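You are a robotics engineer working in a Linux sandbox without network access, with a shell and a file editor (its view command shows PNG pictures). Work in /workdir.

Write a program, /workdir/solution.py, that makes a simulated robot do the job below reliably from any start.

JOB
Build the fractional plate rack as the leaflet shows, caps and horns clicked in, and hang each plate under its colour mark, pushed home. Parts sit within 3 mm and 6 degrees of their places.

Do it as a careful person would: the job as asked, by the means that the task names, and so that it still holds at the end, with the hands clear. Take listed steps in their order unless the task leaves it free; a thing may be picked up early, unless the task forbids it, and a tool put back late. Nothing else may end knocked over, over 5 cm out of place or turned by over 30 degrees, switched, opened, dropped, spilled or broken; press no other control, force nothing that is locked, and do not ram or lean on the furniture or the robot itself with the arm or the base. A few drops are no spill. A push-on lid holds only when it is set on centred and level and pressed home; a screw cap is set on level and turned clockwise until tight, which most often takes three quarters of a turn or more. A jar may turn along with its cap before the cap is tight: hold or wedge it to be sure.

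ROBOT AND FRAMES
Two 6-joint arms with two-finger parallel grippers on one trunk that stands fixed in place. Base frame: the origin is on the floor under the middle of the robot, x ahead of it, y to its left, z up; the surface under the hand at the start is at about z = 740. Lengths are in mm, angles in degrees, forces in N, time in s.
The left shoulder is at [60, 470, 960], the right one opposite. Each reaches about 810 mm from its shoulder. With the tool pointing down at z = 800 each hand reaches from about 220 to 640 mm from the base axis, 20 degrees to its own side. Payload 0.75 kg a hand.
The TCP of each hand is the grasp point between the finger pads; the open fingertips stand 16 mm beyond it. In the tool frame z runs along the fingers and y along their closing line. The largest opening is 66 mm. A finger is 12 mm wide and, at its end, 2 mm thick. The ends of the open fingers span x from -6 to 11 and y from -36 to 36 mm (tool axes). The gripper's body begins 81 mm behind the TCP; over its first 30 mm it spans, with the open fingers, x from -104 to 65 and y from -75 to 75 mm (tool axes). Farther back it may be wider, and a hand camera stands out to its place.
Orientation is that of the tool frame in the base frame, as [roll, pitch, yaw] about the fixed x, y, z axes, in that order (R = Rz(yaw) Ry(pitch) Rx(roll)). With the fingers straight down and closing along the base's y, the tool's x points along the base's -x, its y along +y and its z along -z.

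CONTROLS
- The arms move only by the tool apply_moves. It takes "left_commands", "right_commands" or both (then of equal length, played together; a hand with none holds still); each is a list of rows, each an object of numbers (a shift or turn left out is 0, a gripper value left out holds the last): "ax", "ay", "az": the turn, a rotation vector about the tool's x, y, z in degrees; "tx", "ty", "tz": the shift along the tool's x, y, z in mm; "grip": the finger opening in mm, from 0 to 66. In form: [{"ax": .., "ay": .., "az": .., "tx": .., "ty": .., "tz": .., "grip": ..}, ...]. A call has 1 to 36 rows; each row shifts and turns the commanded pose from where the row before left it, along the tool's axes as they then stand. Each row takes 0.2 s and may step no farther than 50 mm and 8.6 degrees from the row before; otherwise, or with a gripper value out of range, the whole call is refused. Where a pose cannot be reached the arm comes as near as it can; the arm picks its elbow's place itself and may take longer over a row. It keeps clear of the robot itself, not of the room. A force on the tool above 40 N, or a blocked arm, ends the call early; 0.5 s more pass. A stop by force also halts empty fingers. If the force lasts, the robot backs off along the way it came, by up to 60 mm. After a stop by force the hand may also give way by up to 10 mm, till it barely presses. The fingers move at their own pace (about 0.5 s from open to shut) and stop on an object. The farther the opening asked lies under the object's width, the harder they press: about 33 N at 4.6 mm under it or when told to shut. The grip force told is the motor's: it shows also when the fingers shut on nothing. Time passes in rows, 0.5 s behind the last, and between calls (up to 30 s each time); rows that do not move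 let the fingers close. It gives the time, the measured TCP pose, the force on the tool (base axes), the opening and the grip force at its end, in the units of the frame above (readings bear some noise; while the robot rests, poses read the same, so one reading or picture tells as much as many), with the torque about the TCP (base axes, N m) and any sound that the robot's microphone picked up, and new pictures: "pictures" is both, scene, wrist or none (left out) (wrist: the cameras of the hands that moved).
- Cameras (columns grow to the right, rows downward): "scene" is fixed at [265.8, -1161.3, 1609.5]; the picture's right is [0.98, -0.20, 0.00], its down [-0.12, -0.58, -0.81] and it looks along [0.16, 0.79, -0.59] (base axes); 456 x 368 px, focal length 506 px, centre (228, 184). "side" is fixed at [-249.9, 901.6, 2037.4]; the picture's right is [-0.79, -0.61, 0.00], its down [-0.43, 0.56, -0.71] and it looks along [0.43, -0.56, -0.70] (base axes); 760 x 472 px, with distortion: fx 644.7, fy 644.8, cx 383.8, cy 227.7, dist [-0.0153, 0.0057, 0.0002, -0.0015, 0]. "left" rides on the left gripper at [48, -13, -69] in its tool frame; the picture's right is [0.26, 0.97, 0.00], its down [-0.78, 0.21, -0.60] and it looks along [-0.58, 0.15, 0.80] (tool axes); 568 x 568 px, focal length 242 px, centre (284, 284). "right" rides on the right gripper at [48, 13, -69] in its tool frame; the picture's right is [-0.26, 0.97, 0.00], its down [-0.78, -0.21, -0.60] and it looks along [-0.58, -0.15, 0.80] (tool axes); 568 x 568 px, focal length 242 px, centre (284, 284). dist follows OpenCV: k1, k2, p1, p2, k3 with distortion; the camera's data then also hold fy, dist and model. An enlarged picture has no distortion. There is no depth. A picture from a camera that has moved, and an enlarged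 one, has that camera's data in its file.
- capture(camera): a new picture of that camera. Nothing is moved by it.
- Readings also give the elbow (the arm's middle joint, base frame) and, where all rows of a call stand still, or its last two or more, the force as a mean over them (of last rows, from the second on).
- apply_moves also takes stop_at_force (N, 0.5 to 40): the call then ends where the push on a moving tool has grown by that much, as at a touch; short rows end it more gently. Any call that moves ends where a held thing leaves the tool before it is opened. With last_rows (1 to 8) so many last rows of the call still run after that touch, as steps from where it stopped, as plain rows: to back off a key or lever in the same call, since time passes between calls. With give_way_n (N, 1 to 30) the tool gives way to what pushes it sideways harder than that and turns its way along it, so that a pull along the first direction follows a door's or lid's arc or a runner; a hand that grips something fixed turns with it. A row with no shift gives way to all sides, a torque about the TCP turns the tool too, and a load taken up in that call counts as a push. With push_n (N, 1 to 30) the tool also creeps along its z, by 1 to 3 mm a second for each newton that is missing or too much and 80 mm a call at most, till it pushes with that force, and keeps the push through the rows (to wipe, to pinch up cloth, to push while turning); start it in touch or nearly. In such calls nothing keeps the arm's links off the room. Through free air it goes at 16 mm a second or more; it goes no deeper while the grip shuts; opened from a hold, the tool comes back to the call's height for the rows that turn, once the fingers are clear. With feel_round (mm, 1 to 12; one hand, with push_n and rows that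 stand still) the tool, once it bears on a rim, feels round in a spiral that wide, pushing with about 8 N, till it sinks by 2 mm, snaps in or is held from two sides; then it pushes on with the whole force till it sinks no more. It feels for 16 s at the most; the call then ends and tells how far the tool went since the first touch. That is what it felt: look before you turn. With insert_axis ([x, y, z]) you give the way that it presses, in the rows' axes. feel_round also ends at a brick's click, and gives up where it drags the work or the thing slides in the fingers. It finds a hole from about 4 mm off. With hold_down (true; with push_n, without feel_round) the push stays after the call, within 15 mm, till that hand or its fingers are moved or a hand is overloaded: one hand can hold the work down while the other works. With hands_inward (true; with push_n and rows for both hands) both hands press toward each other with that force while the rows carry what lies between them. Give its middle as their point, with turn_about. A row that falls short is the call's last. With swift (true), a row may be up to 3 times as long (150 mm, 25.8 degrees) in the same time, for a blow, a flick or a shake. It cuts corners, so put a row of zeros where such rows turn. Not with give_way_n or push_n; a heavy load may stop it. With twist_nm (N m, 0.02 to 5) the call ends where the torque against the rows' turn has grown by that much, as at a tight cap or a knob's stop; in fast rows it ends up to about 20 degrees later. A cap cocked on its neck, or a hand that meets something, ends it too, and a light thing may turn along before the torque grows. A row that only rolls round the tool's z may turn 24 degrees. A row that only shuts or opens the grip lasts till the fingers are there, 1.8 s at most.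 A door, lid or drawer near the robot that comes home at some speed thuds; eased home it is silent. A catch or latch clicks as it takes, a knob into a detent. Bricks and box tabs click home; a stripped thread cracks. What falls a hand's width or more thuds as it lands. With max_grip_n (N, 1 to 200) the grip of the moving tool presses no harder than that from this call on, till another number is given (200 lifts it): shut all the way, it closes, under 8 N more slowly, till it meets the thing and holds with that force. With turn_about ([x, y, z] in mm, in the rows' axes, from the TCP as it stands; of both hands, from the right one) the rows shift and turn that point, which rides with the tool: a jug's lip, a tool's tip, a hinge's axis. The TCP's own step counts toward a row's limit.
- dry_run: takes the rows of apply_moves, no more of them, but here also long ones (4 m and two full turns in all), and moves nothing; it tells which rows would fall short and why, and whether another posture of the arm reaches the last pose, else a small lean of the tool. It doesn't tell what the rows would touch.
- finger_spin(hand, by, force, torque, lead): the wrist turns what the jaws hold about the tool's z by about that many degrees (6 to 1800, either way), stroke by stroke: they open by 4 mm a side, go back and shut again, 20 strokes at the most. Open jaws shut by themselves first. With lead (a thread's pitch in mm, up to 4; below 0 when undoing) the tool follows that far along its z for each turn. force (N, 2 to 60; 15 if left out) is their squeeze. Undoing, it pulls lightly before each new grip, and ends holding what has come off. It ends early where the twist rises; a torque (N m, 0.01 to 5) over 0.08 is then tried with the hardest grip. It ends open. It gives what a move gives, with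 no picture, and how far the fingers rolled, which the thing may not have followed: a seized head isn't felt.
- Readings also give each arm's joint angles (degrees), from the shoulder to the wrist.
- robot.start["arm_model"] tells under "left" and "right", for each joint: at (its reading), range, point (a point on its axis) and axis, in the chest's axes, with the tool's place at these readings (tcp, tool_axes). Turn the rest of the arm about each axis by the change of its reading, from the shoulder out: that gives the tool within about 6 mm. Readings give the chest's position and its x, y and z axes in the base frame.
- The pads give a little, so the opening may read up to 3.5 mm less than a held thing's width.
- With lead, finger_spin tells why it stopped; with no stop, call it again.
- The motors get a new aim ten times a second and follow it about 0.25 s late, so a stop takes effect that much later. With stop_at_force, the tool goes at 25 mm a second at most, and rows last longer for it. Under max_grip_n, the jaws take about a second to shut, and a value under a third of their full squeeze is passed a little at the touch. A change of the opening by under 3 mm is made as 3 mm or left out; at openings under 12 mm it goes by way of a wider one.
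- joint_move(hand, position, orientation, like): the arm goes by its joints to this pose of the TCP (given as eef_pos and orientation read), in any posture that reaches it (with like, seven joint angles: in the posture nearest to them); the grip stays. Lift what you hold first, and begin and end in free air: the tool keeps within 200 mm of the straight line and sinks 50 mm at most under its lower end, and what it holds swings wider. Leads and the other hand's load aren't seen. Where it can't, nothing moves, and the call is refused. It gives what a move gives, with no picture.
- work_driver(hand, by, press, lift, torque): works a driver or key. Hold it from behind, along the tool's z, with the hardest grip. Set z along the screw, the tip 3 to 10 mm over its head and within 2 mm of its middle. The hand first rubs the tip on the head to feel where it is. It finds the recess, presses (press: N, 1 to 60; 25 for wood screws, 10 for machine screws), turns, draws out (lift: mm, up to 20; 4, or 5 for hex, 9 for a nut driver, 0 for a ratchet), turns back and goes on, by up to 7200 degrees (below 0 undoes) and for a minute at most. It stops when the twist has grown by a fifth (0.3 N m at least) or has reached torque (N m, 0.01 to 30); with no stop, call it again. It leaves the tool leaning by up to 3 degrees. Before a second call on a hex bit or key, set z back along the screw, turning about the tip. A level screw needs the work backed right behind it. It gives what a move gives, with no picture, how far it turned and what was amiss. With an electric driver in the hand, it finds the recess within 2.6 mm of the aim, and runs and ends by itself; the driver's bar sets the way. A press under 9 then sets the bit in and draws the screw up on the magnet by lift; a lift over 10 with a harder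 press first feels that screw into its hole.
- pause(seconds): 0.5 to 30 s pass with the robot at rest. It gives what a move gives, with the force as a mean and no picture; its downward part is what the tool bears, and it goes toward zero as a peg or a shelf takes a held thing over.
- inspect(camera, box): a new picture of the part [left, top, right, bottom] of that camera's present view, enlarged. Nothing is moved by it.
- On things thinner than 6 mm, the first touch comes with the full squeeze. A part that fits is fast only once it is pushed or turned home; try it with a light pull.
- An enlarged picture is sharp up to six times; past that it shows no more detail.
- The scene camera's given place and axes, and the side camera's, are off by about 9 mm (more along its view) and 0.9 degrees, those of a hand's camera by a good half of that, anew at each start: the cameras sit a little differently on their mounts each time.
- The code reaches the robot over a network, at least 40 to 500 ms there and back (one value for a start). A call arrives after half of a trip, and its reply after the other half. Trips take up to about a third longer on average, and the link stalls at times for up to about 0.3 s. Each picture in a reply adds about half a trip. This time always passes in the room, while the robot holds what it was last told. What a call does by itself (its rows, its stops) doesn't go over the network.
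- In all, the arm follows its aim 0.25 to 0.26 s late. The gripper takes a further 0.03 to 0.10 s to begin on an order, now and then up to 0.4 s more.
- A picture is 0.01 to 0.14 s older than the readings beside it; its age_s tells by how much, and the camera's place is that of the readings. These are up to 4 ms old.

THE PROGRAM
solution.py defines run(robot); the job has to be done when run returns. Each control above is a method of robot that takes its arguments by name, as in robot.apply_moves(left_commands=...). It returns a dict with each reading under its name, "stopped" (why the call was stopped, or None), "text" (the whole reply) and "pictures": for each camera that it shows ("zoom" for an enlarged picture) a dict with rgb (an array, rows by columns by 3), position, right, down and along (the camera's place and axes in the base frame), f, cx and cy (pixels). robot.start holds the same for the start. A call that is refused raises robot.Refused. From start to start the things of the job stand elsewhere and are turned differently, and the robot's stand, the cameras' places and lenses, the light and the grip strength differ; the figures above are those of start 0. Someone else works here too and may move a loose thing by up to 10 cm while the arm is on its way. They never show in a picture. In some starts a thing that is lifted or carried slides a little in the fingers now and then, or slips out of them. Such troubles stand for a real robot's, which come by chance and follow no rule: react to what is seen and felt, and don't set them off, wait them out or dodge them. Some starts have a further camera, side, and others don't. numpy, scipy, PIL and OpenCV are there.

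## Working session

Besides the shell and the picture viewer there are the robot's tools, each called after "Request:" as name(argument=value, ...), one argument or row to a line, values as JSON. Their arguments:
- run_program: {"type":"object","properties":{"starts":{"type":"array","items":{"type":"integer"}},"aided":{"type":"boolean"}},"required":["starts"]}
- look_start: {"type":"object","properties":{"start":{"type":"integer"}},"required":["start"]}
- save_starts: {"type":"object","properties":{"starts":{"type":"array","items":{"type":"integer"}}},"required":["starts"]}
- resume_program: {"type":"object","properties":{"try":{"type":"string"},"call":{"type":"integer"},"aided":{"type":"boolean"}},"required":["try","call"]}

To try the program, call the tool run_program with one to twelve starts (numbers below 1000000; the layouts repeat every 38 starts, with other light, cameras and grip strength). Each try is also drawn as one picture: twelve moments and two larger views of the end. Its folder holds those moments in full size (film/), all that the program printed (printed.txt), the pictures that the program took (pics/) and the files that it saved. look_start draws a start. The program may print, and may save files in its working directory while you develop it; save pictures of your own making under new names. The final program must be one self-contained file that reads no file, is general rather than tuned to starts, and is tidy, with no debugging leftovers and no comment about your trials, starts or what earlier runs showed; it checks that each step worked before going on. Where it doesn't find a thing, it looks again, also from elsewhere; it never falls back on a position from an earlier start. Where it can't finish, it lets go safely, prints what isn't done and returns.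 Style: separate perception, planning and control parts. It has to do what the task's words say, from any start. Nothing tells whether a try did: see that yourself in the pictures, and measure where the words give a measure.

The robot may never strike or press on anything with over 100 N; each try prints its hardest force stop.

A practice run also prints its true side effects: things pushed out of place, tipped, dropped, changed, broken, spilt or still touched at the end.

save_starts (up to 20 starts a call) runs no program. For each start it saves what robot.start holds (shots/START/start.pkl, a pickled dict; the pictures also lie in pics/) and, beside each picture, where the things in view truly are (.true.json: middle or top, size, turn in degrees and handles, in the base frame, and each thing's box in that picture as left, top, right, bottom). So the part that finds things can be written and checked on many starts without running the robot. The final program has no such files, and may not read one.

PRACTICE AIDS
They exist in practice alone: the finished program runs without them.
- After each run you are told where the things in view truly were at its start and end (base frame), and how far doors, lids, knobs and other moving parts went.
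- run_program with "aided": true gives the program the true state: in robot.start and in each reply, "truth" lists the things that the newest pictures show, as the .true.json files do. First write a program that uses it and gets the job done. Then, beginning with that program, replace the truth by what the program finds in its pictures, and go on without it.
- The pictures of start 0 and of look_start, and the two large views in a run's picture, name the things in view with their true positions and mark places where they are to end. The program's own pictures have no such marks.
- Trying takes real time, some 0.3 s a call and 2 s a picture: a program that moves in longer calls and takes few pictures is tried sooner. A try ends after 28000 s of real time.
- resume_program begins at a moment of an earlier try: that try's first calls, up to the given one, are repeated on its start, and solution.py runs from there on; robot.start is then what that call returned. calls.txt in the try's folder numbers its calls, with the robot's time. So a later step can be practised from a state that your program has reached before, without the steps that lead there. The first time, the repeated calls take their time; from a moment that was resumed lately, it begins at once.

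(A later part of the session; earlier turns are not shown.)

```bash
cd /workdir && cat parts/80_job.py
```

```text
# ======================================================================================
# The job: the leaflet's steps
# ======================================================================================

class Step:
    """One part to be brought to its seat.  The subclasses say where that is and how the part goes in.

    `inserted`: the part sits in its guides.  `short`: it has yet to be pushed home there.
    """

    kind, clicks, shoves = None, False, False
    NEAR, TILT = 1.8, 4 * DEG
    SHORTFALLS, PLAY = (0, 5, 10), (2, 3)

    def __init__(self, worker, name):
        self.worker, self.name = worker, name
        self.part = self.origin = self.arm = None
        self.inserted = self.short = False
        self.snaps = np.inf

    @property
    def done(self):
        return bool(self.part and self.part.built)

    @property
    def clicked(self):
        return self.clicks and self.worker.link.heard['snap'] > self.snaps

    @property
    def frame(self):
        return self.worker.scene.base.pose

    def direction(self, axis):
        return self.frame[:3, :3] @ axis

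    def own_seat(self):
        """The seat, turned as the part lies."""
        return most_alike(self.kind, self.seat, self.part.pose)

    def offset(self):
        """How far the part lies from its seat, along the rack's axes, and by how much it is turned."""
        way = difference(self.part.pose, self.own_seat())
        return way[:3] @ self.frame[:3, :3], np.linalg.norm(way[3:])

    def spares(self):
        return [part for part in self.worker.scene.parts if part.kind == self.kind and not part.built]

    def fetch(self):
        """Gets a fitting part into a hand that can put it in; gives the plan for that."""
        worker = self.worker
        for _ in range(3):
            if not (self.part and worker.holder(self.part)):
                self.part, plan = worker.planner.picking(self.spares(), self.place)
                self.origin = self.part.pose
                worker.pick_up(self.part, plan)
            arm = worker.holder(self.part)
            plan = worker.planner.placing(arm, self.place)
            if plan.arm:
                return plan
            (worker.put_down if self.kind == 'cap' else worker.hand_over)(arm, self.place)
        raise Trouble(f'the {self.kind} cannot be brought to its place')

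    def put_in(self):
        """Fetches the part and inserts it; one that has not gone in is drawn back, one that has clicked never is."""
        worker, plan = self.worker, self.fetch()
        self.arm, watcher = plan.arm, worker.carry(plan, self.place)
        self.snaps = worker.link.heard['snap']
        try:
            self.insert(self.arm, watcher)
        except Trouble:
            if not self.clicked:
                self.back_out()
                raise
        self.inserted, self.short = True, self.kind in RINGS
        if self.arm.held:
            worker.let_go(self.arm)

    def back_out(self):
        place, arm = self.place, self.arm
        if arm.held:
            out, start = -unit(place.way_in), place.pose[:3, 3] - place.way_in
            arm.line(shifted(arm.tool, max((start - self.part.position) @ out, 0) * out))

    def attempt(self):
        """Goes on with the step from where it stands, and looks whether the part is then in its seat."""
        if not self.inserted:
            self.put_in()
        if self.short:
            self.arm, self.short = self.press(), False
        self.check()

    def check(self):
        worker, part = self.worker, self.part
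        watcher = worker.watch(self.arm, part, self.seat)
        if self.shoves:
            worker.sight.follow_rack()
        part.pose = self.own_seat()
        if not worker.sight.locate(part, self.nearly_seated(), worker.views_of(part, self.arm, watcher),
                                   spread(*self.PLAY)):
            raise Missing(f'the {self.kind} is not to be seen in its place')
        if self.is_seated():
            part.pose, part.built, part.firm = self.own_seat(), True, True
        elif self.clicks:
            raise Missing(f'the {self.kind} is not in its seat')
        self.short = not part.built

    def is_seated(self):
        shift, turn = self.offset()
        return np.linalg.norm(shift) < self.NEAR and turn < self.TILT

    def nearly_seated(self):
        return [shifted(self.own_seat(), -back * unit(self.place.way_in)) for back in self.SHORTFALLS]

    def recover(self):
        """Finds out where the rack and the part are after a trouble."""
        worker, part = self.worker, self.part
        worker.sight.follow_rack()
        if part and not worker.holder(part):
            worker.find(part, [guess for guess in (self.origin, *self.nearly_seated())
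                               if np.linalg.norm(guess[:2, 3] - part.position[:2]) < 50])
            self.inserted = self.arm is not None and self.is_inserted()
            self.short = self.inserted and not self.clicks

    def is_inserted(self):
        if self.clicks:
            return self.clicked and self.is_seated()
        (shift, turn), inward = self.offset(), unit(self.place.way_in) @ self.frame[:3, :3]
        return (np.linalg.norm(np.cross(shift, inward)) < 5 and -shift @ inward < self.SHORTFALLS[-1] + 2
                and turn < 25 * DEG)

    def lead(self, arm, *poses):
        """Leads the held part slowly through some poses, in which it may touch the rack."""
        arm.line(*(self.worker.tool_for(arm, goal) for goal in poses), pace=0.2, touching=True)


class PanelStep(Step):
    """The panel slides down between the posts."""

    kind = 'panel'
    CORNERS = np.array([(0, s * PANEL_HALF, 0) for s in SIDES])
    NEAR, SHORTFALLS = 2.5, (0, 5, 10, 25, 40)

    @property
    def seat(self):
        return self.frame @ pose([0, 0, BASE_TOP])

    @property
    def place(self):
        return Place(self.seat, -(POST_TOP - BASE_TOP + 16) * EZ)

    def insert(self, arm, watcher):
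        """One corner goes in first and finds its post's web, which leaves all the play for the other."""
        end = np.sign(SHOULDERS[arm.side][1])

        def slanted(first, second, gap):
            tilt = rot(EX * end * (first - second) / (2 * PANEL_HALF))
            return self.frame @ pose([0, end * (1 - gap), POST_TOP + (first + second) / 2], tilt)

        self.worker.line_up(arm, watcher, slanted(5, 20, 4), -EZ, self.CORNERS, 1.3)
        self.lead(arm, slanted(-6, 9, 4), slanted(-6, 9, -0.5))
        self.lead(arm, slanted(-7, 3, -0.5))
        self.lead(arm, slanted(-12, -6, -0.5), slanted(-22, -22, 0.5))
        self.worker.measure_load(arm, watcher)
        if apply(arm.held.pose, self.CORNERS)[:, 2].max() > TABLE_Z + POST_TOP - 8:
            raise Trouble('the panel has caught on a post')
        self.lead(arm, shifted(self.seat, -2 * EZ))

    def press(self):
        top = apply(self.seat, PANEL_HEIGHT * EZ)
        way_in = -(self.offset()[0][2] + 15) * EZ
        return self.worker.press(self.part, self.seat, touches([(0, top)], -EZ, 140), way_in)


class ClickStep(Step):
    """A part that clicks in.  It is pushed by the hand that holds it, since fingertips would dig into it."""

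    clicks = True

    def push_again(self):
        """Takes hold of the part in its seat and pushes it, in case it has come loose there."""
        worker, part = self.worker, self.part
        plan = worker.planner.transfer(part, [self.place._replace(pose=part.pose, taking=True)])
        if plan.arm:
            worker.grasp(part, plan)
            try:
                self.push_home(plan.arm)
            finally:
                worker.let_go(plan.arm)


class CapStep(ClickStep):
    """A cap goes astride a post and clicks."""

    kind = 'cap'
    FEET = np.array([(s * 12.5, 0, CAP_TOP - CAP_HEIGHT) for s in SIDES])
    NEAR, TILT, FORCES = 3.0, 8 * DEG, (20, 24, 28)

    def __init__(self, worker, name, y):
        super().__init__(worker, name)
        self.y = y

    @property
    def seat(self):
        return self.frame @ pose([0, self.y, POST_TOP + 1])

    @property
    def place(self):
        return Place(self.seat, -28 * EZ)

    def spares(self):
        """Caps lie anywhere on the table, so one may have yet to be found."""
        if not super().spares():
            cap = Part('cap', np.eye(4))
            self.worker.find(cap)
            self.worker.scene.parts.append(cap)
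        return super().spares()

    def slanted(self, tilt, gap, height):
        """The pose that has the near leg's foot some way before the post and above its top."""
        foot = pose([-POST_HALF - gap, self.y, POST_TOP + height], rot(-tilt * DEG * EY))
        return self.frame @ foot @ pose(-self.FEET[0])

    def insert(self, arm, watcher):
        """The near leg goes down first and finds the post, which leaves all the play for the far one."""
        self.worker.line_up(arm, watcher, self.slanted(18, 3.5, 4), -EZ, self.FEET, 1.5)
        self.lead(arm, self.slanted(18, 3.5, -4.5), self.slanted(18, -1.5, -4.5))
        self.lead(arm, self.slanted(8, -1.5, -5.5), self.slanted(0, 1, -8))
        for force in self.FORCES:
            self.worker.measure_load(arm, watcher)
            if self.offset()[0][2] > 6:
                raise Trouble('the cap has caught on the post')
            self.centre(arm)
            arm.push(self.part.position, -EZ, [force])
            if self.clicked:
                return
        raise Trouble('the cap has not clicked in')

    def push_home(self, arm):
        arm.push(self.part.position, -EZ, self.FORCES)

    def centre(self, arm):
        """Sets the cap down on the middle of the post, since nothing guides it along the panel."""
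        aim = shifted(self.seat, -0.5 * EZ)
        for _ in range(5):
            self.lead(arm, shifted(aim, 4 * EZ), aim)
            aside = self.offset()[0][1]
            if abs(aside) < 0.8:
                return
            aim = shifted(aim, self.direction(-0.5 * aside * EY))


class HornStep(ClickStep):
    """A horn's peg goes into a hole of the panel and clicks, while the other hand keeps the rack from sliding."""

    kind, shoves = 'horn', True
    ENDS = np.array([(-HORN_LENGTH / 4, 0, 0), (HORN_LENGTH / 2 + PEG_LENGTH, 0, 0)])
    NEAR, TILT, FORCES = 3.0, 6 * DEG, (17, 21, 25, 29, 33)
    WIDEST, DOWNWARD = 475.0, 3.5
    PECKS = ((1, 0), (3.5, 0), (1, 2.5), (1, -2.5), (-2, 0))

    def __init__(self, worker, name, mark):
        super().__init__(worker, name)
        self.y = MARKS[mark]

    @property
    def seat(self):
        return self.frame @ pose([PANEL_FACE - HORN_LENGTH / 2, self.y, BASE_TOP + HOLE_HEIGHT])

    @property
    def place(self):
        """An arm's waist can only push the horn home if that lies not too far to its side."""
        sides = [side for side, shoulder in SHOULDERS.items() if abs(self.seat[1, 3] - shoulder[1]) < self.WIDEST]
        return Place(self.seat, self.direction((PEG_LENGTH + 16) * EX), sides=sides)

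    def spots(self):
        """Where the rack can be held down: best near the horn and on the panel, which might else lift a cap."""
        def row(x, z, reach, cost):
            return [(cost + abs(y - 1.6 * self.y) / 25, apply(self.frame, [x, y, z])) for y in range(-reach, reach + 1, 30)]

        scene = self.worker.scene
        return {scene.base: row(-68, BASE_TOP, 180, 6), scene.panel: row(0, BASE_TOP + PANEL_HEIGHT, 135, 0)}

    def before_hole(self, arm, gap, aside, up):
        """The pose that has the peg's tip some way before the panel, toward the arm's side, and up."""
        return shifted(self.seat, self.direction([-PEG_LENGTH - gap, aside * np.sign(SHOULDERS[arm.side][1]), up]))

    def insert(self, arm, watcher):
        self.worker.line_up(arm, watcher, self.before_hole(arm, 4, *self.PECKS[0]), self.direction(EX), self.ENDS, 1.2)
        self.push_home(arm, self.feel_in)
        if not self.clicked:
            raise Trouble('the horn has not clicked in')

    def push_home(self, arm, lead_in=None):
        with self.worker.holding_down(arm, self.spots()) as steady:
            if lead_in:
                lead_in(arm)
            arm.push(apply(self.part.pose, HORN_LENGTH / 2 * EX), self.direction(EX), self.FORCES, steady, self.DOWNWARD)

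    def feel_in(self, arm):
        """Leads the peg into its hole; where it bears on the rim, tries again a little to each side.

        An arm that is held up gives way from its own side, so it is on that side that the rim guides the peg in.
        """
        inward, ends = self.direction(EX), apply(arm.hold, self.ENDS)
        for peck in self.PECKS:
            start = self.worker.tool_for(arm, self.before_hole(arm, 4, *peck))
            if arm.miss(start, inward, ends) > 1.5:
                arm.settle(start, inward, 1.2, ends)
            self.lead(arm, self.before_hole(arm, -3, *peck), self.seat)
            if self.offset()[0][0] > 4 - PEG_LENGTH:
                return
        raise Trouble('the horn has caught on its way in')


class RingStep(Step):
    """A bumper or a plate is hung on a horn, in front of what hangs there, and pushed home."""

    SHORTFALLS = (-4, 0, 4, 9, 14, 20, 26, 32, 38)
    PLAY = ([2, 0.8, 0.8], [0.1, 1.5, 2])

    def __init__(self, worker, name, kind, mark, stack):
        super().__init__(worker, name)
        self.kind, self.ring, self.y = kind, RINGS[kind], MARKS[mark]
        self.free = HORN_LENGTH - stack
        self.hung = min(self.ring.thickness + 8, self.free - 13)

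    def on_horn(self, past, above=0.0):
        """The pose that has the ring's far face some way past the horn's nose."""
        return self.frame @ pose([PANEL_FACE - HORN_LENGTH + past - self.ring.thickness / 2, self.y,
                                  BASE_TOP + HOLE_HEIGHT + above])

    def past(self):
        return self.free + self.offset()[0][0]

    @property
    def seat(self):
        return self.on_horn(self.free, HORN_RADIUS - self.ring.bore)

    @property
    def place(self):
        return Place(self.on_horn(self.hung), self.direction((self.hung + 12) * EX))

    def insert(self, arm, watcher):
        """The ring goes on by short stages, so that it presses but lightly if it catches."""
        self.worker.line_up(arm, watcher, self.threading(arm, -4), self.direction(EX), np.zeros((1, 3)), 1.2)
        for past in np.r_[np.linspace(4, self.hung + 1, 3), self.hung + 5]:
            self.lead(arm, self.threading(arm, past))
            if self.past() > self.hung - 2:
                self.lead(arm, self.on_horn(self.past(), HORN_RADIUS - self.ring.bore))
                return
            if self.past() < past - 7:
                break
        raise Trouble(f'the {self.kind} has caught on the horn')

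    def threading(self, arm, past):
        """The pose some way on the horn in which the ring slides best.

        It keeps the fingertips off the horn.  The ring is also held toward the arm's side and up,
        since friction then bends the arm so as to ease it; on the other side it would lock.
        """
        tips = apply(arm.tool, np.linspace(*FINGER[:2], 5)) - self.part.position
        axis = self.part.pose[:3, 0]
        inmost = min(tips - np.outer(tips @ axis, axis), key=np.linalg.norm)
        easing = np.interp(past, [0, 12], [1.3, 3.0]) * unit([0, np.sign(SHOULDERS[arm.side][1]), 0.5])
        return shifted(self.on_horn(past), easing + unit(inmost) * max(self.ring.bore - np.linalg.norm(inmost), 0) / 2)

    def is_seated(self):
        (deep, _, _), turn = self.offset()
        return deep > -self.NEAR and turn < self.TILT

    def press(self):
        way_in = self.direction((self.free - self.past() + 10) * EX)
        face = self.on_horn(self.free - self.ring.thickness / 2)
        return self.worker.press(self.part, self.own_seat(), touches_along_horn(face), way_in)


class Job:
    """The leaflet's steps in their order."""

    TRIES = 8

    def __init__(self, worker):
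        self.worker = worker
        self.steps = [PanelStep(worker, 'the panel')]
        self.steps += [CapStep(worker, f'the {side} cap', y) for side, y in (('left', POST_Y), ('right', -POST_Y))]
        self.outermost = self.steps[1:]
        self.steps += [HornStep(worker, f'the horn under the {mark} mark', mark)
                       for mark in ('white', 'orange', 'teal')]
        self.steps += [RingStep(worker, f'the bumper under the {mark} mark', 'bumper', mark, 0) for mark in MARKS]
        for mark, count in (('orange', 4), ('teal', 4), ('white', 2)):
            self.steps += [RingStep(worker, f'{mark} plate {k + 1}', mark, mark,
                                    RINGS['bumper'].thickness + k * RINGS[mark].thickness) for k in range(count)]
            self.outermost.append(self.steps[-1])

    def prepare(self):
        """Finds the kit, the panel, the leaflet, and those of the caps that are in view."""
        worker = self.worker
        worker.survey()
        worker.find(worker.scene.panel)
        views = worker.sight.overview()
        worker.sight.find_leaflet(views)
        for _ in range(2):
            cap = Part('cap', np.eye(4))
            if worker.sight.search(cap, views):
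                worker.scene.parts.append(cap)

    def do(self, step, troubled=False):
        for _ in range(self.TRIES):
            try:
                if troubled:
                    step.recover()
                    troubled = False
                step.attempt()
                if step.done:
                    return
            except Trouble as trouble:
                print(f'{step.name}: {trouble}')
                troubled = True
        raise Trouble(f'{step.name} could not be put in')

    def review(self, steps):
        """Looks whether the parts of some finished steps are still in their seats, and puts back those that are not."""
        for step in steps:
            step.part.built = step.part.firm = False
            step.arm = self.worker.arms['right' if step.seat[1, 3] > 0 else 'left']
            self.do(step)

    def refasten(self, near):
        """If a part has been heard to pop out, pushes one after the other, the likeliest first, till one clicks."""
        heard, steps = self.worker.link.heard, [step for step in self.steps if step.clicks and step.done]
        steps.sort(key=lambda step: (step.kind != 'cap', np.linalg.norm(step.seat[:3, 3] - near)))
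        if heard['snap'] - heard['pop'] < len(steps):
            for step in steps:
                if heard['snap'] - heard['pop'] < len(steps):
                    with suppress(Trouble):
                        step.push_again()
            self.review(steps)
        heard['pop'] = heard['snap'] - len(steps)

    def build(self):
        for step in self.steps:
            if not step.done:
                self.do(step)
                self.refasten(step.seat[:3, 3])
        self.review(self.outermost)

    def leave(self):
        """Puts down what is still in a hand, and takes the hands clear of the rack."""
        worker = self.worker
        for step in self.steps:
            for _ in range(3):
                if step.part and worker.holder(step.part):
                    with suppress(Trouble):
                        worker.put_back(worker.holder(step.part), step.origin)
        if worker.planner and not any(arm.held for arm in worker.arms.values()):
            with suppress(Trouble):
                worker.stand_back()


def run(robot):
    job = Job(Worker(robot))
    try:
        job.prepare()
        job.build()
    except Trouble as trouble:
        print(f'Stopped: {trouble}.')
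    job.leave()
    undone = [step.name for step in job.steps if not step.done]
    print('Not done: ' + ', '.join(undone) + '.' if undone else 'The rack is built and every plate hangs in its place.')
```

```bash
cd /workdir && sed -n 1182,1215p runs/035_start10/log.txt; cat parts/35_sight.py parts/40_arm.py parts/50_control.py
```

```text
             ~~~~~~~~~^^^^^^^^^^^^^^^^^^^
  File "solution.py", line 883, in look
    if name in self.arms and not self._take_bearings(name, self._view(name, pictures), unsure):
                                                           ~~~~~~~~~~^^^^^^^^^^^^^^^^
  File "solution.py", line 866, in _view
    camera, arm = self.camera(name), self.arms.get(name)
                  ~~~~~~~~~~~^^^^^^
  File "solution.py", line 848, in camera
    return self.fixed[name] if name in self.fixed else self.arms[name].tool @ self.arms[name].eye
                                                       ^^^^^^^^^^^^^^^^^^^^
  File "solution.py", line 1235, in tool
    return self.calibration.tool(self.q)
           ~~~~~~~~~~~~~~~~~~~~~^^^^^^^^
  File "solution.py", line 1044, in tool
    return stand @ forward(self.side, q + errors[self.JOINTS]) @ tip
                                      ~~^~~~~~~~~~~~~~~~~~~~~
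TypeError: unsupported operand type(s) for +: 'NoneType' and 'float'
[847 1396s] cpu 226


# ======================================================================================
# Perception: taking pictures, and keeping the scene and the cameras' poses up to date
# ======================================================================================

def resting_poses(kind):
    """The ways in which a part can lie on the table, at the table's origin."""
    def lying(height, turn, sweep):
        return [pose(height * EZ, rot(yaw * DEG * EZ) @ rot(turn * DEG)) for yaw in range(0, sweep, 30)]

    if kind == 'cap':
        return (lying(CAP_HEIGHT - CAP_TOP, 0 * EX, 180) + lying(10.5, 90 * EX, 360)
                + lying(CAP_TOP, 180 * EX, 180) + lying(15.1, 90 * EY, 360))
    if kind == 'horn':
        return lying(HORN_RADIUS, 0 * EX, 360) + lying(HORN_LENGTH / 2, -90 * EY, 30)
    if kind in RINGS:
        return lying(RINGS[kind].thickness / 2, 90 * EY, 30)
    return []


def tumbled_poses(kind):
    """Poses of a round part about its middle, so many that any other is near one of them."""
    return [pose(rotation=rot(yaw * EZ) @ rot(tilt * DEG * EY)) for tilt in range(-90 if kind == 'horn' else 0, 91, 30)
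            for yaw in np.linspace(0, 2 * np.pi, int(11 * np.cos(tilt * DEG)) + 1, endpoint=False)]


def panel_poses(frame):
    """The ways in which the panel can stand or lean in and about its holder, for a kit whose frame is given."""
    def standing(x, y, tilt):
        return frame @ pose([x, y, -PANEL_FACE * abs(np.sin(tilt * DEG))], rot(tilt * DEG * EY))

    return ([frame @ pose(PANEL_PACKED)] + [standing(x, y, 0) for x in range(45, 200, 22) for y in (-60, 0, 60)]
            + [standing(x, 0, tilt) for x in range(50, 170, 30) for tilt in (-55, -40, -20, 20, 40, 55, 70, 90)])


class Sight:
    """The cameras.  Every picture from a hand also improves the calibration of its arm."""

    def __init__(self, link, arms):
        self.link, self.arms, self.scene = link, arms, None
        self.lenses = {name: Lens(data) for name, data in link.start['pictures'].items()}
        self.fixed = {name: given_camera(data) for name, data in link.start['pictures'].items() if name not in arms}

    def camera(self, name):
        return self.fixed[name] if name in self.fixed else self.arms[name].tool @ self.arms[name].eye

    def _picture(self, name, around):
        """A new picture; enlarged around some points if these are given."""
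        if around is None:
            data = self.link.call('capture', camera=name)['pictures'][name]
        else:
            lens = self.lenses[name]
            pixels = np.clip(lens.project(self.camera(name), around), 0, lens.size)
            half = np.clip(np.ptp(pixels, axis=0).max() / 2, lens.size.min() / 12, lens.size.min() / 2)
            middle = np.clip((pixels.min(0) + pixels.max(0)) / 2, half, lens.size - half)
            box = [int(v) for v in (*(middle - half), *(middle + half))]
            data = self.link.call('inspect', camera=name, box=box)['pictures']['zoom']
        if name in self.arms:
            self.arms[name].q = backward(name, given_camera(data) @ inverse(self.arms[name].mount))
        return Picture(data)

    def _view(self, name, pictures):
        camera, arm = self.camera(name), self.arms.get(name)
        doubt = arm.calibration.doubt(arm.q, arm.eye) if arm else spread([6, 6, 10], 0.7, camera[:3, :3])
        return View(camera, pictures, [arm.hand for arm in self.arms.values()], doubt)

    def _take_bearings(self, name, view, unsure=()):
        """Corrects a camera's pose by the landmarks that it sees; false if they do not fit."""
        landmarks = [body for body in self.scene.landmarks() if body not in unsure]
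        fit = Fit([view], landmarks, view.camera[:3, 3], view.doubt, self.scene.bodies(*landmarks))
        if fit.good and name in self.arms:
            self.arms[name].recalibrate(inverse(fit.motion) @ view.camera, fit.covariance)
        elif fit.good:
            self.fixed[name] = inverse(fit.motion) @ view.camera
        return fit.good or fit.support < 40

    def look(self, name, around=None, unsure=()):
        """A new view; no bearings are taken from the bodies whose places are unsure."""
        pictures = [self._picture(name, around)]
        if name in self.arms and not self._take_bearings(name, self._view(name, pictures), unsure):
            self.arms[name].calibration.distrust()
            self._take_bearings(name, self._view(name, pictures), unsure)
        return self._view(name, pictures)

    def close_up(self, name, part):
        return self.look(name, cube(apply(part.pose, part.solids[0].centre), 2 * part.solids[0].radius + 90))

    def follow_rack(self):
        """Finds out whether the rack has slid on the table, and where to; false if it is not made out."""
        rack, frame = self.scene.rack(), self.scene.base.pose
        views = [self.look(name, unsure=rack) for name in self.arms]
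        for shift, turn in ((5, 1.5), (25, 6)):
            twist, sureness, quality = slide_of(views, rack, frame, spread([shift, shift, 0], [0, 0, turn]),
                                                self.scene.bodies(*rack))
            if quality > 0.55:
                for body in rack * int(sureness > 3):
                    body.pose = motion(twist, frame[:3, 3]) @ body.pose
                return True
        return False

    def find_eye(self, arm):
        """Finds where a hand's camera truly sits, from its own fingers."""
        pictures = [self._picture(arm.side, None), self._picture(arm.side, apply(arm.tool, cube(TIP - 10 * EZ, 40)))]
        fingers = Body('hand', hand_solids(arm.opening), np.eye(4))
        prior = spread([4, 4, 5], 0.25, arm.mount[:3, :3])
        guesses = [arm.mount @ pose(shift) for shift in (*np.outer((0, -14, 14), EZ), *cube(np.zeros(3), 12))]
        fit = best_of(Fit([View(guess, pictures)], [fingers], guess[:3, 3], prior) for guess in guesses)
        if fit.good:
            arm.eye = inverse(fit.motion) @ fit.views[0].camera

    def find_kit(self):
        """Finds the kit anywhere on the table; false if it is not in view."""
        views = {name: self._view(name, [self._picture(name, None)]) for name in self.lenses}
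        for guess in kit_guesses(list(views.values())):
            frame, quality = match_kit(list(views.values()), guess)
            if quality > 0.55:
                self.scene = Scene(frame)
                for name, view in views.items():
                    self._take_bearings(name, view)
                return True
        return False

    def find_leaflet(self, views):
        """Finds the leaflet behind the kit, so that the hands can keep clear of it."""
        leaflet = Body('leaflet', leaflet_solids(), self.scene.frame)
        guesses = [self.scene.frame @ pose([x, y, 0], rot(yaw * DEG * EZ))
                   for x, y, yaw in product((165, 215), range(-150, 151, 60), (-5, 7))]
        if self.locate(leaflet, guesses, list(views.values()), spread([20, 25, 0.5], [0.1, 0.1, 4])):
            self.scene.bystanders.append(leaflet)

    def _match(self, part, guesses, views, prior, pivot=None):
        """The best fit of a part from some guesses; one that has slid onto another such part is no good."""
        others = self.scene.bodies(part)
        fits = [Fit(views, [part.at(guess)], guess[:3, 3] if pivot is None else pivot, prior, others)
                for guess in guesses]
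        for fit, other in product(fits, others):
            fit.good &= other.kind != part.kind or np.linalg.norm(other.position - fit.pose[:3, 3]) > 2.4
        return best_of(fits)

    def locate(self, part, guesses, views, prior, pivot=None):
        """Updates a part's pose from the best of some guesses; false if none fits."""
        fit = self._match(part, guesses, views, prior, pivot)
        if fit.good:
            part.pose = fit.pose
        return fit.good

    def overview(self):
        return {name: self.look(name) for name in self.lenses}

    def _sightings(self, part, views):
        """Fits of a part where its colour shows most: as it may rest on the table, and then any way round."""
        solid = part.solids[0]
        heights = (8, 30, 55) if part.kind in ROUND else (10,)
        places = np.array([*product(range(170, 780, 4), range(-720, 600, 4), heights)], np.float32) + TABLE_Z * EZ
        places = places[apply(inverse(self.scene.frame), places)[:, 1] < Scene.LEFT_END]
        backdrop = [body for body in self.scene.fixtures if not looks_like(body.solids[0].colour, solid.colour)]
        known = self.scene.bodies(part, *backdrop)
        evidence = np.array([scan(view, solid.colour, places, 0.4 * solid.radius, known, surround=2.0)
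                             for view in views.values()])
        for k in peaks(places, evidence.sum(0), 1.5 * solid.radius, 5):
            names = [list(views)[index] for index in np.argsort(-evidence[:, k])[:2]]
            close = [self.look(name, cube(places[k], 2 * solid.radius + 75)) for name in names]
            guesses = [on_table(*places[k, :2], 0) @ rest for rest in resting_poses(part.kind)]
            yield self._match(part, guesses, close, spread([8, 8, 1], [1, 1, 15]))
            if part.kind in ROUND:
                guesses = [shifted(turned, places[k]) for turned in tumbled_poses(part.kind)]
                yield self._match(part, guesses, close, spread(12, 15))

    def search(self, part, views):
        """Looks all over the table for a part, till it is plainly seen; false if it is not even dimly seen."""
        if part.kind == 'panel':
            guesses, prior = panel_poses(self.scene.frame), spread([8, 20, 1], [0.5, 5, 4])
            return self.locate(part, guesses, list(views.values()), prior)
        fits = []
        for fit in self._sightings(part, views):
            fits.append(fit)
            if fit.good and fit.quality > 0.7:
                break
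        fit = best_of(fits)
        if fit.good:
            part.pose = fit.pose
        return fit.good


# ======================================================================================
# The arms' model: kinematics, the errors of the readings, and the joints' play
# ======================================================================================

SHOULDERS = {'left': np.array([60.0, 470.0, 960.0]), 'right': np.array([60.0, -470.0, 960.0])}
UPPER_ARM, FOREARM, WRIST_TO_TCP, ELBOW_OFFSET = 305.94, 300.0, 200.0, np.arctan2(60, 300)
FLANGE = rot([0, -np.pi / 2, 0]) @ np.diag([-1.0, 1.0, -1.0])


def elbow_of(side, q):
    return SHOULDERS[side] + UPPER_ARM * rot(EZ * q[0]) @ rot(EY * (q[1] + ELBOW_OFFSET)) @ EZ


def forward(side, q):
    """The tool's pose for six joint angles."""
    forearm = rot(EZ * q[0]) @ rot(EY * (q[1] + q[2] - np.pi / 2))
    axes = forearm @ rot(EX * q[3]) @ rot(EY * q[4]) @ rot(EX * q[5]) @ FLANGE
    return pose(elbow_of(side, q) + FOREARM * forearm[:, 0] + WRIST_TO_TCP * axes[:, 2], axes)


def backward(side, tool):
    """The joint angles for a pose of the tool, with the elbow up; None if it is out of reach."""
    wrist = tool[:3, 3] - WRIST_TO_TCP * tool[:3, 2] - SHOULDERS[side]
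    cosine = (wrist @ wrist - UPPER_ARM ** 2 - FOREARM ** 2) / (2 * UPPER_ARM * FOREARM)
    if abs(cosine) > 1:
        return None
    waist, bend = np.arctan2(wrist[1], wrist[0]), np.arccos(cosine)
    rise = (np.arctan2(np.hypot(*wrist[:2]), wrist[2])
            - np.arctan2(FOREARM * np.sin(bend), UPPER_ARM + FOREARM * cosine))
    hand = (rot(EZ * waist) @ rot(EY * (rise + bend - np.pi / 2))).T @ tool[:3, :3] @ FLANGE.T
    return np.array([waist, rise - ELBOW_OFFSET, bend + ELBOW_OFFSET, np.arctan2(hand[1, 0], -hand[2, 0]),
                     np.arccos(np.clip(hand[0, 0], -1, 1)), np.arctan2(hand[0, 1], hand[0, 2])])


def sampled(corners, step=3 * DEG):
    return np.vstack([np.linspace(a, b, int(abs(b - a).max() / step) + 2) for a, b in zip(corners, corners[1:])])


class Calibration:
    """Where the tool truly is for given joint readings, as learnt from what its camera sees."""

    JOINTS, STAND, TOOL, PASSING = (slice(k, k + 6) for k in (0, 6, 12, 18))
    PASSING_SIGMA = sigmas(0.6, 0.15)

    def __init__(self, side):
        self.side = side
        self.errors = Belief(np.zeros(24), np.r_[np.array([1.2, 1.2, 1.2, 3, 3, 3]) * DEG, sigmas(7, 0.6),
                                                 sigmas(1.5, 0.3), self.PASSING_SIGMA])

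    def _frames(self, errors):
        return (motion(errors[self.STAND], SHOULDERS[self.side]),
                motion(errors[self.TOOL] + errors[self.PASSING], np.zeros(3)))

    def tool(self, q, errors=None):
        errors = self.errors.mean if errors is None else errors
        stand, tip = self._frames(errors)
        return stand @ forward(self.side, q + errors[self.JOINTS]) @ tip

    def joints(self, tool):
        stand, tip = self._frames(self.errors.mean)
        q = backward(self.side, inverse(stand) @ tool @ inverse(tip))
        return None if q is None else q - self.errors.mean[self.JOINTS]

    def _slopes(self, q, eye):
        return pose_slopes(lambda errors: self.tool(q, errors) @ eye, self.errors.mean)

    def doubt(self, q, eye):
        """The covariance of the camera's pose."""
        slopes = self._slopes(q, eye)
        return slopes @ self.errors.covariance @ slopes.T

    def learn(self, q, eye, camera, covariance):
        """Takes in the camera's pose and covariance from a fit that had `doubt` as its prior."""
        slopes, before = self._slopes(q, eye), self.doubt(q, eye)
        gain = self.errors.covariance @ slopes.T @ np.linalg.inv(before)
        for _ in range(3):
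            self.errors.mean = self.errors.mean + gain @ difference(camera, self.tool(q) @ eye)
        self.errors.covariance = self.errors.covariance - gain @ (before - covariance) @ gain.T

    def distrust(self):
        self.errors.covariance[self.PASSING, self.PASSING] += np.diag(sigmas(2.5, 0.7) ** 2)

    def travelled(self, turn):
        self.errors.fade(self.PASSING, np.exp(-turn / (25 * DEG)), self.PASSING_SIGMA)


class Drive:
    """Turns wanted joint angles and forces into rows.

    A joint comes to rest at its command plus its sag, less its play in the direction of its last
    move, less what it yields to a load.  Sag, play and any drift of the commanded pose are learnt
    from the readings.  A load is a point in the tool's frame and the force that the tool exerts there.
    """

    SAG, PLAY, AIM = (slice(k, k + 6) for k in (0, 6, 12))
    SAG_SIGMA, JITTER, LEAST_MOVE = np.full(6, 0.35 * DEG), 0.06 * DEG, 0.15 * DEG
    TREMOR, DRIFT = spread(0.55, 0.15), spread(0.3, 0.03)
    STIFFNESS = 1000 * np.array([75.0, 220.0, 250.0, 70.0, 115.0, 60.0])
    LONGEST_ROW, WIDEST_ROW = 48.0, 8.3 * DEG

    def __init__(self, side, q):
        self.side, self.lead, self.weight = side, np.zeros(6), None
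        self.state = Belief(np.r_[np.zeros(6), np.array([0.37, 0.76, 0.5, 0.22, 0.22, 0.37]) * DEG, np.zeros(6)],
                            np.r_[self.SAG_SIGMA, np.array([4, 10, 6, 3, 3, 4]) * 0.01 * DEG, np.zeros(6)])
        self.restart(q, 4.0)

    def _yielded(self, q, load):
        if load is None:
            return np.zeros(6)
        point, force = load
        wrench = np.r_[force, np.cross(forward(self.side, q)[:3, :3] @ point, force)]
        return wrench @ pose_slopes(partial(forward, self.side), q) / self.STIFFNESS

    def _play(self, q):
        """The shoulder's play grows with the reach, and the tool's tremor shakes some of each joint's away."""
        to_joints = np.linalg.inv(pose_slopes(partial(forward, self.side), q))
        reach = UPPER_ARM * np.sin(q[1] + ELBOW_OFFSET) + FOREARM * np.sin(q[1] + q[2])
        play = self.state.mean[self.PLAY] * [1, 0.3 + reach / 640, 1, 1, 1, 1]
        return np.maximum(play - 0.5 * np.sqrt(np.diag(to_joints @ self.TREMOR @ to_joints.T)), 0.02 * DEG)

    def _toward(self, q):
        """The rows that take the commanded pose to where it brings the joints to some angles."""
        command = q + self.lead * self._play(q) - self.state.mean[self.SAG] + self._yielded(q, self.weight)
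        start, way, rows = self.aim, difference(forward(self.side, command), self.aim), []
        count = int(max(np.linalg.norm(way[:3]) / self.LONGEST_ROW, np.linalg.norm(way[3:]) / self.WIDEST_ROW)) + 1
        for k in range(1, count + 1):
            aim = moved(start, way * k / count)
            step, self.aim = inverse(self.aim) @ aim, aim
            rows.append(dict(zip(('tx', 'ty', 'tz', 'ax', 'ay', 'az'), np.r_[step[:3, 3], rotvec(step) / DEG].tolist())))
        return rows

    def moving(self, path):
        """The rows that take the joints along a path that begins where they are."""
        rows = []
        for before, q in zip(path, path[1:]):
            self.lead = np.clip(self.lead + 2 * (q - before) / self.LEAST_MOVE, -1, 1)
            self.state.fade(self.SAG, np.exp(-abs(q - before)[1:5].sum() / (120 * DEG)), self.SAG_SIGMA)
            rows += self._toward(q)
        return rows

    def pressing(self, q, point, force):
        """The fewest rows that have the tool, held up where it is, exert a force."""
        before, after, rows = self.pressed, self._yielded(q, (point, force)), []
        way = difference(forward(self.side, q + after), forward(self.side, q + before))
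        for yielded in np.linspace(before, after, int(np.linalg.norm(way[:3]) / 40) + 2)[1:]:
            self.lead = np.clip(yielded / self.LEAST_MOVE, -1, 1)
            rows += self._toward(q + yielded)
        self.pressed = after
        return rows

    def learn(self, q):
        """Takes in where the joints came to rest with nothing in their way."""
        commanded = backward(self.side, self.aim)
        if commanded is None:
            return
        play, to_joints = self._play(q), np.linalg.inv(pose_slopes(partial(forward, self.side), commanded))
        gap = commanded + self.state.mean[self.SAG] - self._yielded(q, self.weight) - q
        driven = abs(self.lead) == 1
        self.lead = np.where(driven, self.lead, np.clip(gap / play, -1, 1))
        astray = np.linalg.norm(forward(self.side, q + gap - self.lead * play)[:3, 3] - forward(self.side, q)[:3, 3])
        self.state.covariance[self.AIM, self.AIM] += self.DRIFT + (astray > 20) * spread(astray, astray / 10)
        self.state.observe(np.c_[np.eye(6), -np.diag(self.lead), to_joints], self.lead * play - gap,
                           to_joints @ self.TREMOR @ to_joints.T + np.diag(np.where(driven, 1, 5) * self.JITTER) ** 2)
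        self.aim = moved(self.aim, self.state.mean[self.AIM])
        self.state.mean[self.AIM] = 0

    def restart(self, q, doubt):
        """Takes the commanded pose to be the measured one, within some millimetres."""
        self.aim, self.pressed = forward(self.side, q), np.zeros(6)
        self.state.fade(self.AIM, 0.0, sigmas(doubt, doubt / 10))

    def bear(self, weight):
        self.weight = weight
        self.state.covariance[self.SAG, self.SAG] += np.diag((self.SAG_SIGMA / 2) ** 2)


# ======================================================================================
# Control: moving one arm and its fingers
# ======================================================================================

class Trouble(Exception):
    """A step has not gone as planned."""


class Missing(Trouble):
    """A part is not where it was thought to be."""


class Link:
    """The robot's controls, and the clicks that its replies have told of."""

    def __init__(self, robot):
        self.robot, self.start, self.heard = robot, robot.start, Counter()

    def call(self, control, **arguments):
        try:
            reply = getattr(self.robot, control)(**arguments)
        except self.robot.Refused as refusal:
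            raise Trouble(f'a call was refused: {refusal}') from refusal
        self.heard.update(re.findall('snap|pop', ' '.join(re.findall('heard: .*', reply['text']))))
        return reply


class Arm:
    """One arm.  Poses given to it and by it are true poses of the tool in the base frame."""

    ROW_SHIFT, ROW_TURN, MOST_ROWS = 38.0, 7 * DEG, 36
    RUN_UP, MOST_LAG, MOST_GIVE, LASTING, WAIST_TORQUE = 7.0, 19.0, 7.0, 8.0, 9400.0

    def __init__(self, link, side):
        self.link, self.side = link, side
        self._read(link.start)
        self.mount = inverse(forward(side, self.q)) @ given_camera(link.start['pictures'][side])
        self.eye = self.mount
        self.calibration, self.drive = Calibration(side), Drive(side, self.q)
        self.held = self.hold = self.grasp = self.twin = None
        self.mishaps = []

    def _read(self, reply):
        axes = Rotation.from_euler('xyz', reply[f'{self.side}_orientation'], degrees=True).as_matrix()
        self.q = backward(self.side, pose(reply[f'{self.side}_eef_pos'], axes))
        self.opening, self.force = reply[f'{self.side}_grip_width'], np.array(reply[f'{self.side}_wrist_force'])
        self.reply = reply

    def _call(self, rows, **options):
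        """Plays rows; false if the call was stopped, which makes both arms' commands the measured poses."""
        before, reply = self.q, self.link.call('apply_moves', **{f'{self.side}_commands': rows}, **options)
        for arm in (self, self.twin):
            arm._read(reply)
            if reply['stopped']:
                arm.drive.restart(arm.q, 3.0)
        self.calibration.travelled(abs(self.q - before).sum())
        for arm in (self, self.twin):
            arm._mind_load()
        return not reply['stopped']

    def _mind_load(self):
        part = self.held
        if part:
            part.pose = self.tool @ self.hold
            if self.opening < self.grasp.width / 2 or f'({self.side} hand): the held thing left' in self.reply['text']:
                self.forget()
                self.line(backed(self.tool, 30))
                raise Missing(f'the {part.kind} has slipped from the fingers')

    @property
    def tool(self):
        return self.calibration.tool(self.q)

    @property
    def hand(self):
        return Body('hand', hand_solids(max(self.opening, 0.0)), self.tool)

    def recalibrate(self, camera, covariance):
        self.calibration.learn(self.q, self.eye, camera, covariance)
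        if self.held:
            self.held.pose = self.tool @ self.hold

    def _straight(self, start, goal):
        """The joint path along a straight line."""
        way = difference(goal, start)
        count = int(np.linalg.norm(way[:3]) / 10 + np.linalg.norm(way[3:]) / (4 * DEG)) + 1
        path = [self.calibration.joints(moved(start, way * k / count)) for k in range(count + 1)]
        if any(q is None for q in path) or abs(np.diff(path, axis=0)).max() > 40 * DEG:
            raise Trouble(f'the {self.side} arm cannot follow the line')
        return path

    def _timed(self, corners, pace):
        """A joint path cut into rows, eased in and out."""
        dense = sampled(corners)
        tools = [forward(self.side, q) for q in dense]
        steps = np.array([difference(b, a) for a, b in zip(tools, tools[1:])])
        length = np.r_[0, np.cumsum(1e-6 + np.maximum.reduce([
            np.linalg.norm(steps[:, :3], axis=1) / self.ROW_SHIFT, np.linalg.norm(steps[:, 3:], axis=1) / self.ROW_TURN,
            abs(np.diff(dense, axis=0)).max(1) / (1.5 * self.ROW_TURN)]))] / pace
        speed = np.ones(int(length[-1] + 2.5))
        speed[0], speed[-2:] = 0.5, (0.5, 0.2)
        times = np.cumsum(speed) * length[-1] / speed.sum()
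        return np.array([np.interp(times, length, angles) for angles in dense.T]).T

    def _play(self, path, grip=None, **options):
        """Takes the joints along a path that is cut into rows; false if that was stopped.

        The fingers close as it begins, or open as it ends.
        """
        rows = self.drive.moving(np.vstack([self.q, path]))
        if grip is not None:
            rows[0 if grip < self.opening else max(len(rows) - 3, 0)]['grip'] = grip
        return all(self._call(rows[first:first + self.MOST_ROWS], **options)
                   for first in range(0, len(rows), self.MOST_ROWS))

    def follow(self, *legs, pace=1.0, touching=False, **options):
        """Goes along joint paths, and back the same way if it is stopped or held up.

        `touching` says that the hand or its load may end on something.
        """
        start, path = self.q, np.vstack([self._timed(leg, pace) for leg in legs])
        arrived = self._play(path, **options) or 'stop_at_force' in options
        if arrived and not touching:
            arrived = np.linalg.norm(difference(self.tool, self.calibration.tool(path[-1]))[:3]) < self.MOST_LAG
        if not arrived:
            self.mishaps += [] if touching else [self.tool]
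            passed = path[:np.linalg.norm(path - self.q, axis=1).argmin()]
            self._play(self._timed([self.q, *passed[::-1], start], pace))
        if not touching and 'out of reach' not in self.reply['text']:
            self.drive.learn(self.q)
        if not arrived:
            raise Trouble(f'the {self.side} arm has met something')

    def line(self, *goals, pace=0.5, **options):
        legs = [self._straight(start, goal) for start, goal in zip([self.tool, *goals], goals)]
        self.follow(*legs, pace=pace, **options)

    def miss(self, goal, direction, points=(TIP,)):
        """The farthest that any of some points of the tool's frame lies from its goal, mainly across a direction."""
        gaps = apply(goal, points) - apply(self.tool, points)
        return np.linalg.norm(gaps - 0.6 * np.outer(gaps @ direction, direction), axis=1).max()

    def settle(self, goal, direction, tolerance, points=(TIP,), tries=4):
        """Comes up to a pose in free air along a direction, so that the joints' play is taken up for going on."""
        for _ in range(tries):
            behind = (goal[:3, 3] - self.tool[:3, 3]) @ direction
            self.line(*([shifted(goal, -self.RUN_UP * direction)] if behind < self.RUN_UP else []), goal)
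            if self.miss(goal, direction, points) < tolerance:
                break

    def grip(self, opening):
        self._call([{'grip': opening}])

    def exert(self, point, *forces):
        """Has the tool, held up where it is, exert some forces in turn at one of its points; the last one stays."""
        if np.any(forces) or self.drive.pressed.any():
            self._call([row for force in forces for row in self.drive.pressing(self.q, point, force)])

    def _bearable(self, point, force):
        """A force at a point, with as much added sideways as keeps its torque within what the waist can give."""
        lever = point - SHOULDERS[self.side]
        torque = np.cross(lever, force)[2]
        return force - EY * (torque - np.clip(torque, -self.WAIST_TORQUE, self.WAIST_TORQUE)) / lever[0]

    def push(self, point, direction, forces, steady=None, downward=0.0):
        """Presses on a point with one force after the other, till something snaps or gives way.

        Each is eased within its call, since the robot gives up a command that stays far from its joints.
        `steady` is called to take up the other hand's part in this again after a stop.
        """
        start, point, snaps = self.tool, apply(inverse(self.tool), point), self.link.heard['snap']
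        for force in forces:
            if steady and self.reply['stopped']:
                steady()
            full = self._bearable(apply(start, point), force * direction - downward * EZ)
            self.exert(point, full, full, full, min(force, self.LASTING) * direction - downward * EZ)
            given = np.linalg.norm(apply(self.tool, point) - apply(start, point))
            if self.link.heard['snap'] > snaps or given > self.MOST_GIVE:
                break
        self.exert(point, np.zeros(3))

    def take(self, part, grasp):
        self.held, self.hold, self.grasp = part, inverse(self.tool) @ part.pose, grasp
        self.drive.bear((apply(self.hold, part.solids[0].centre), WEIGHTS[part.kind] * EZ))

    def forget(self):
        self.held = None
        self.drive.bear(None)

    def release(self, opening):
        self.forget()
        self.grip(opening)
```

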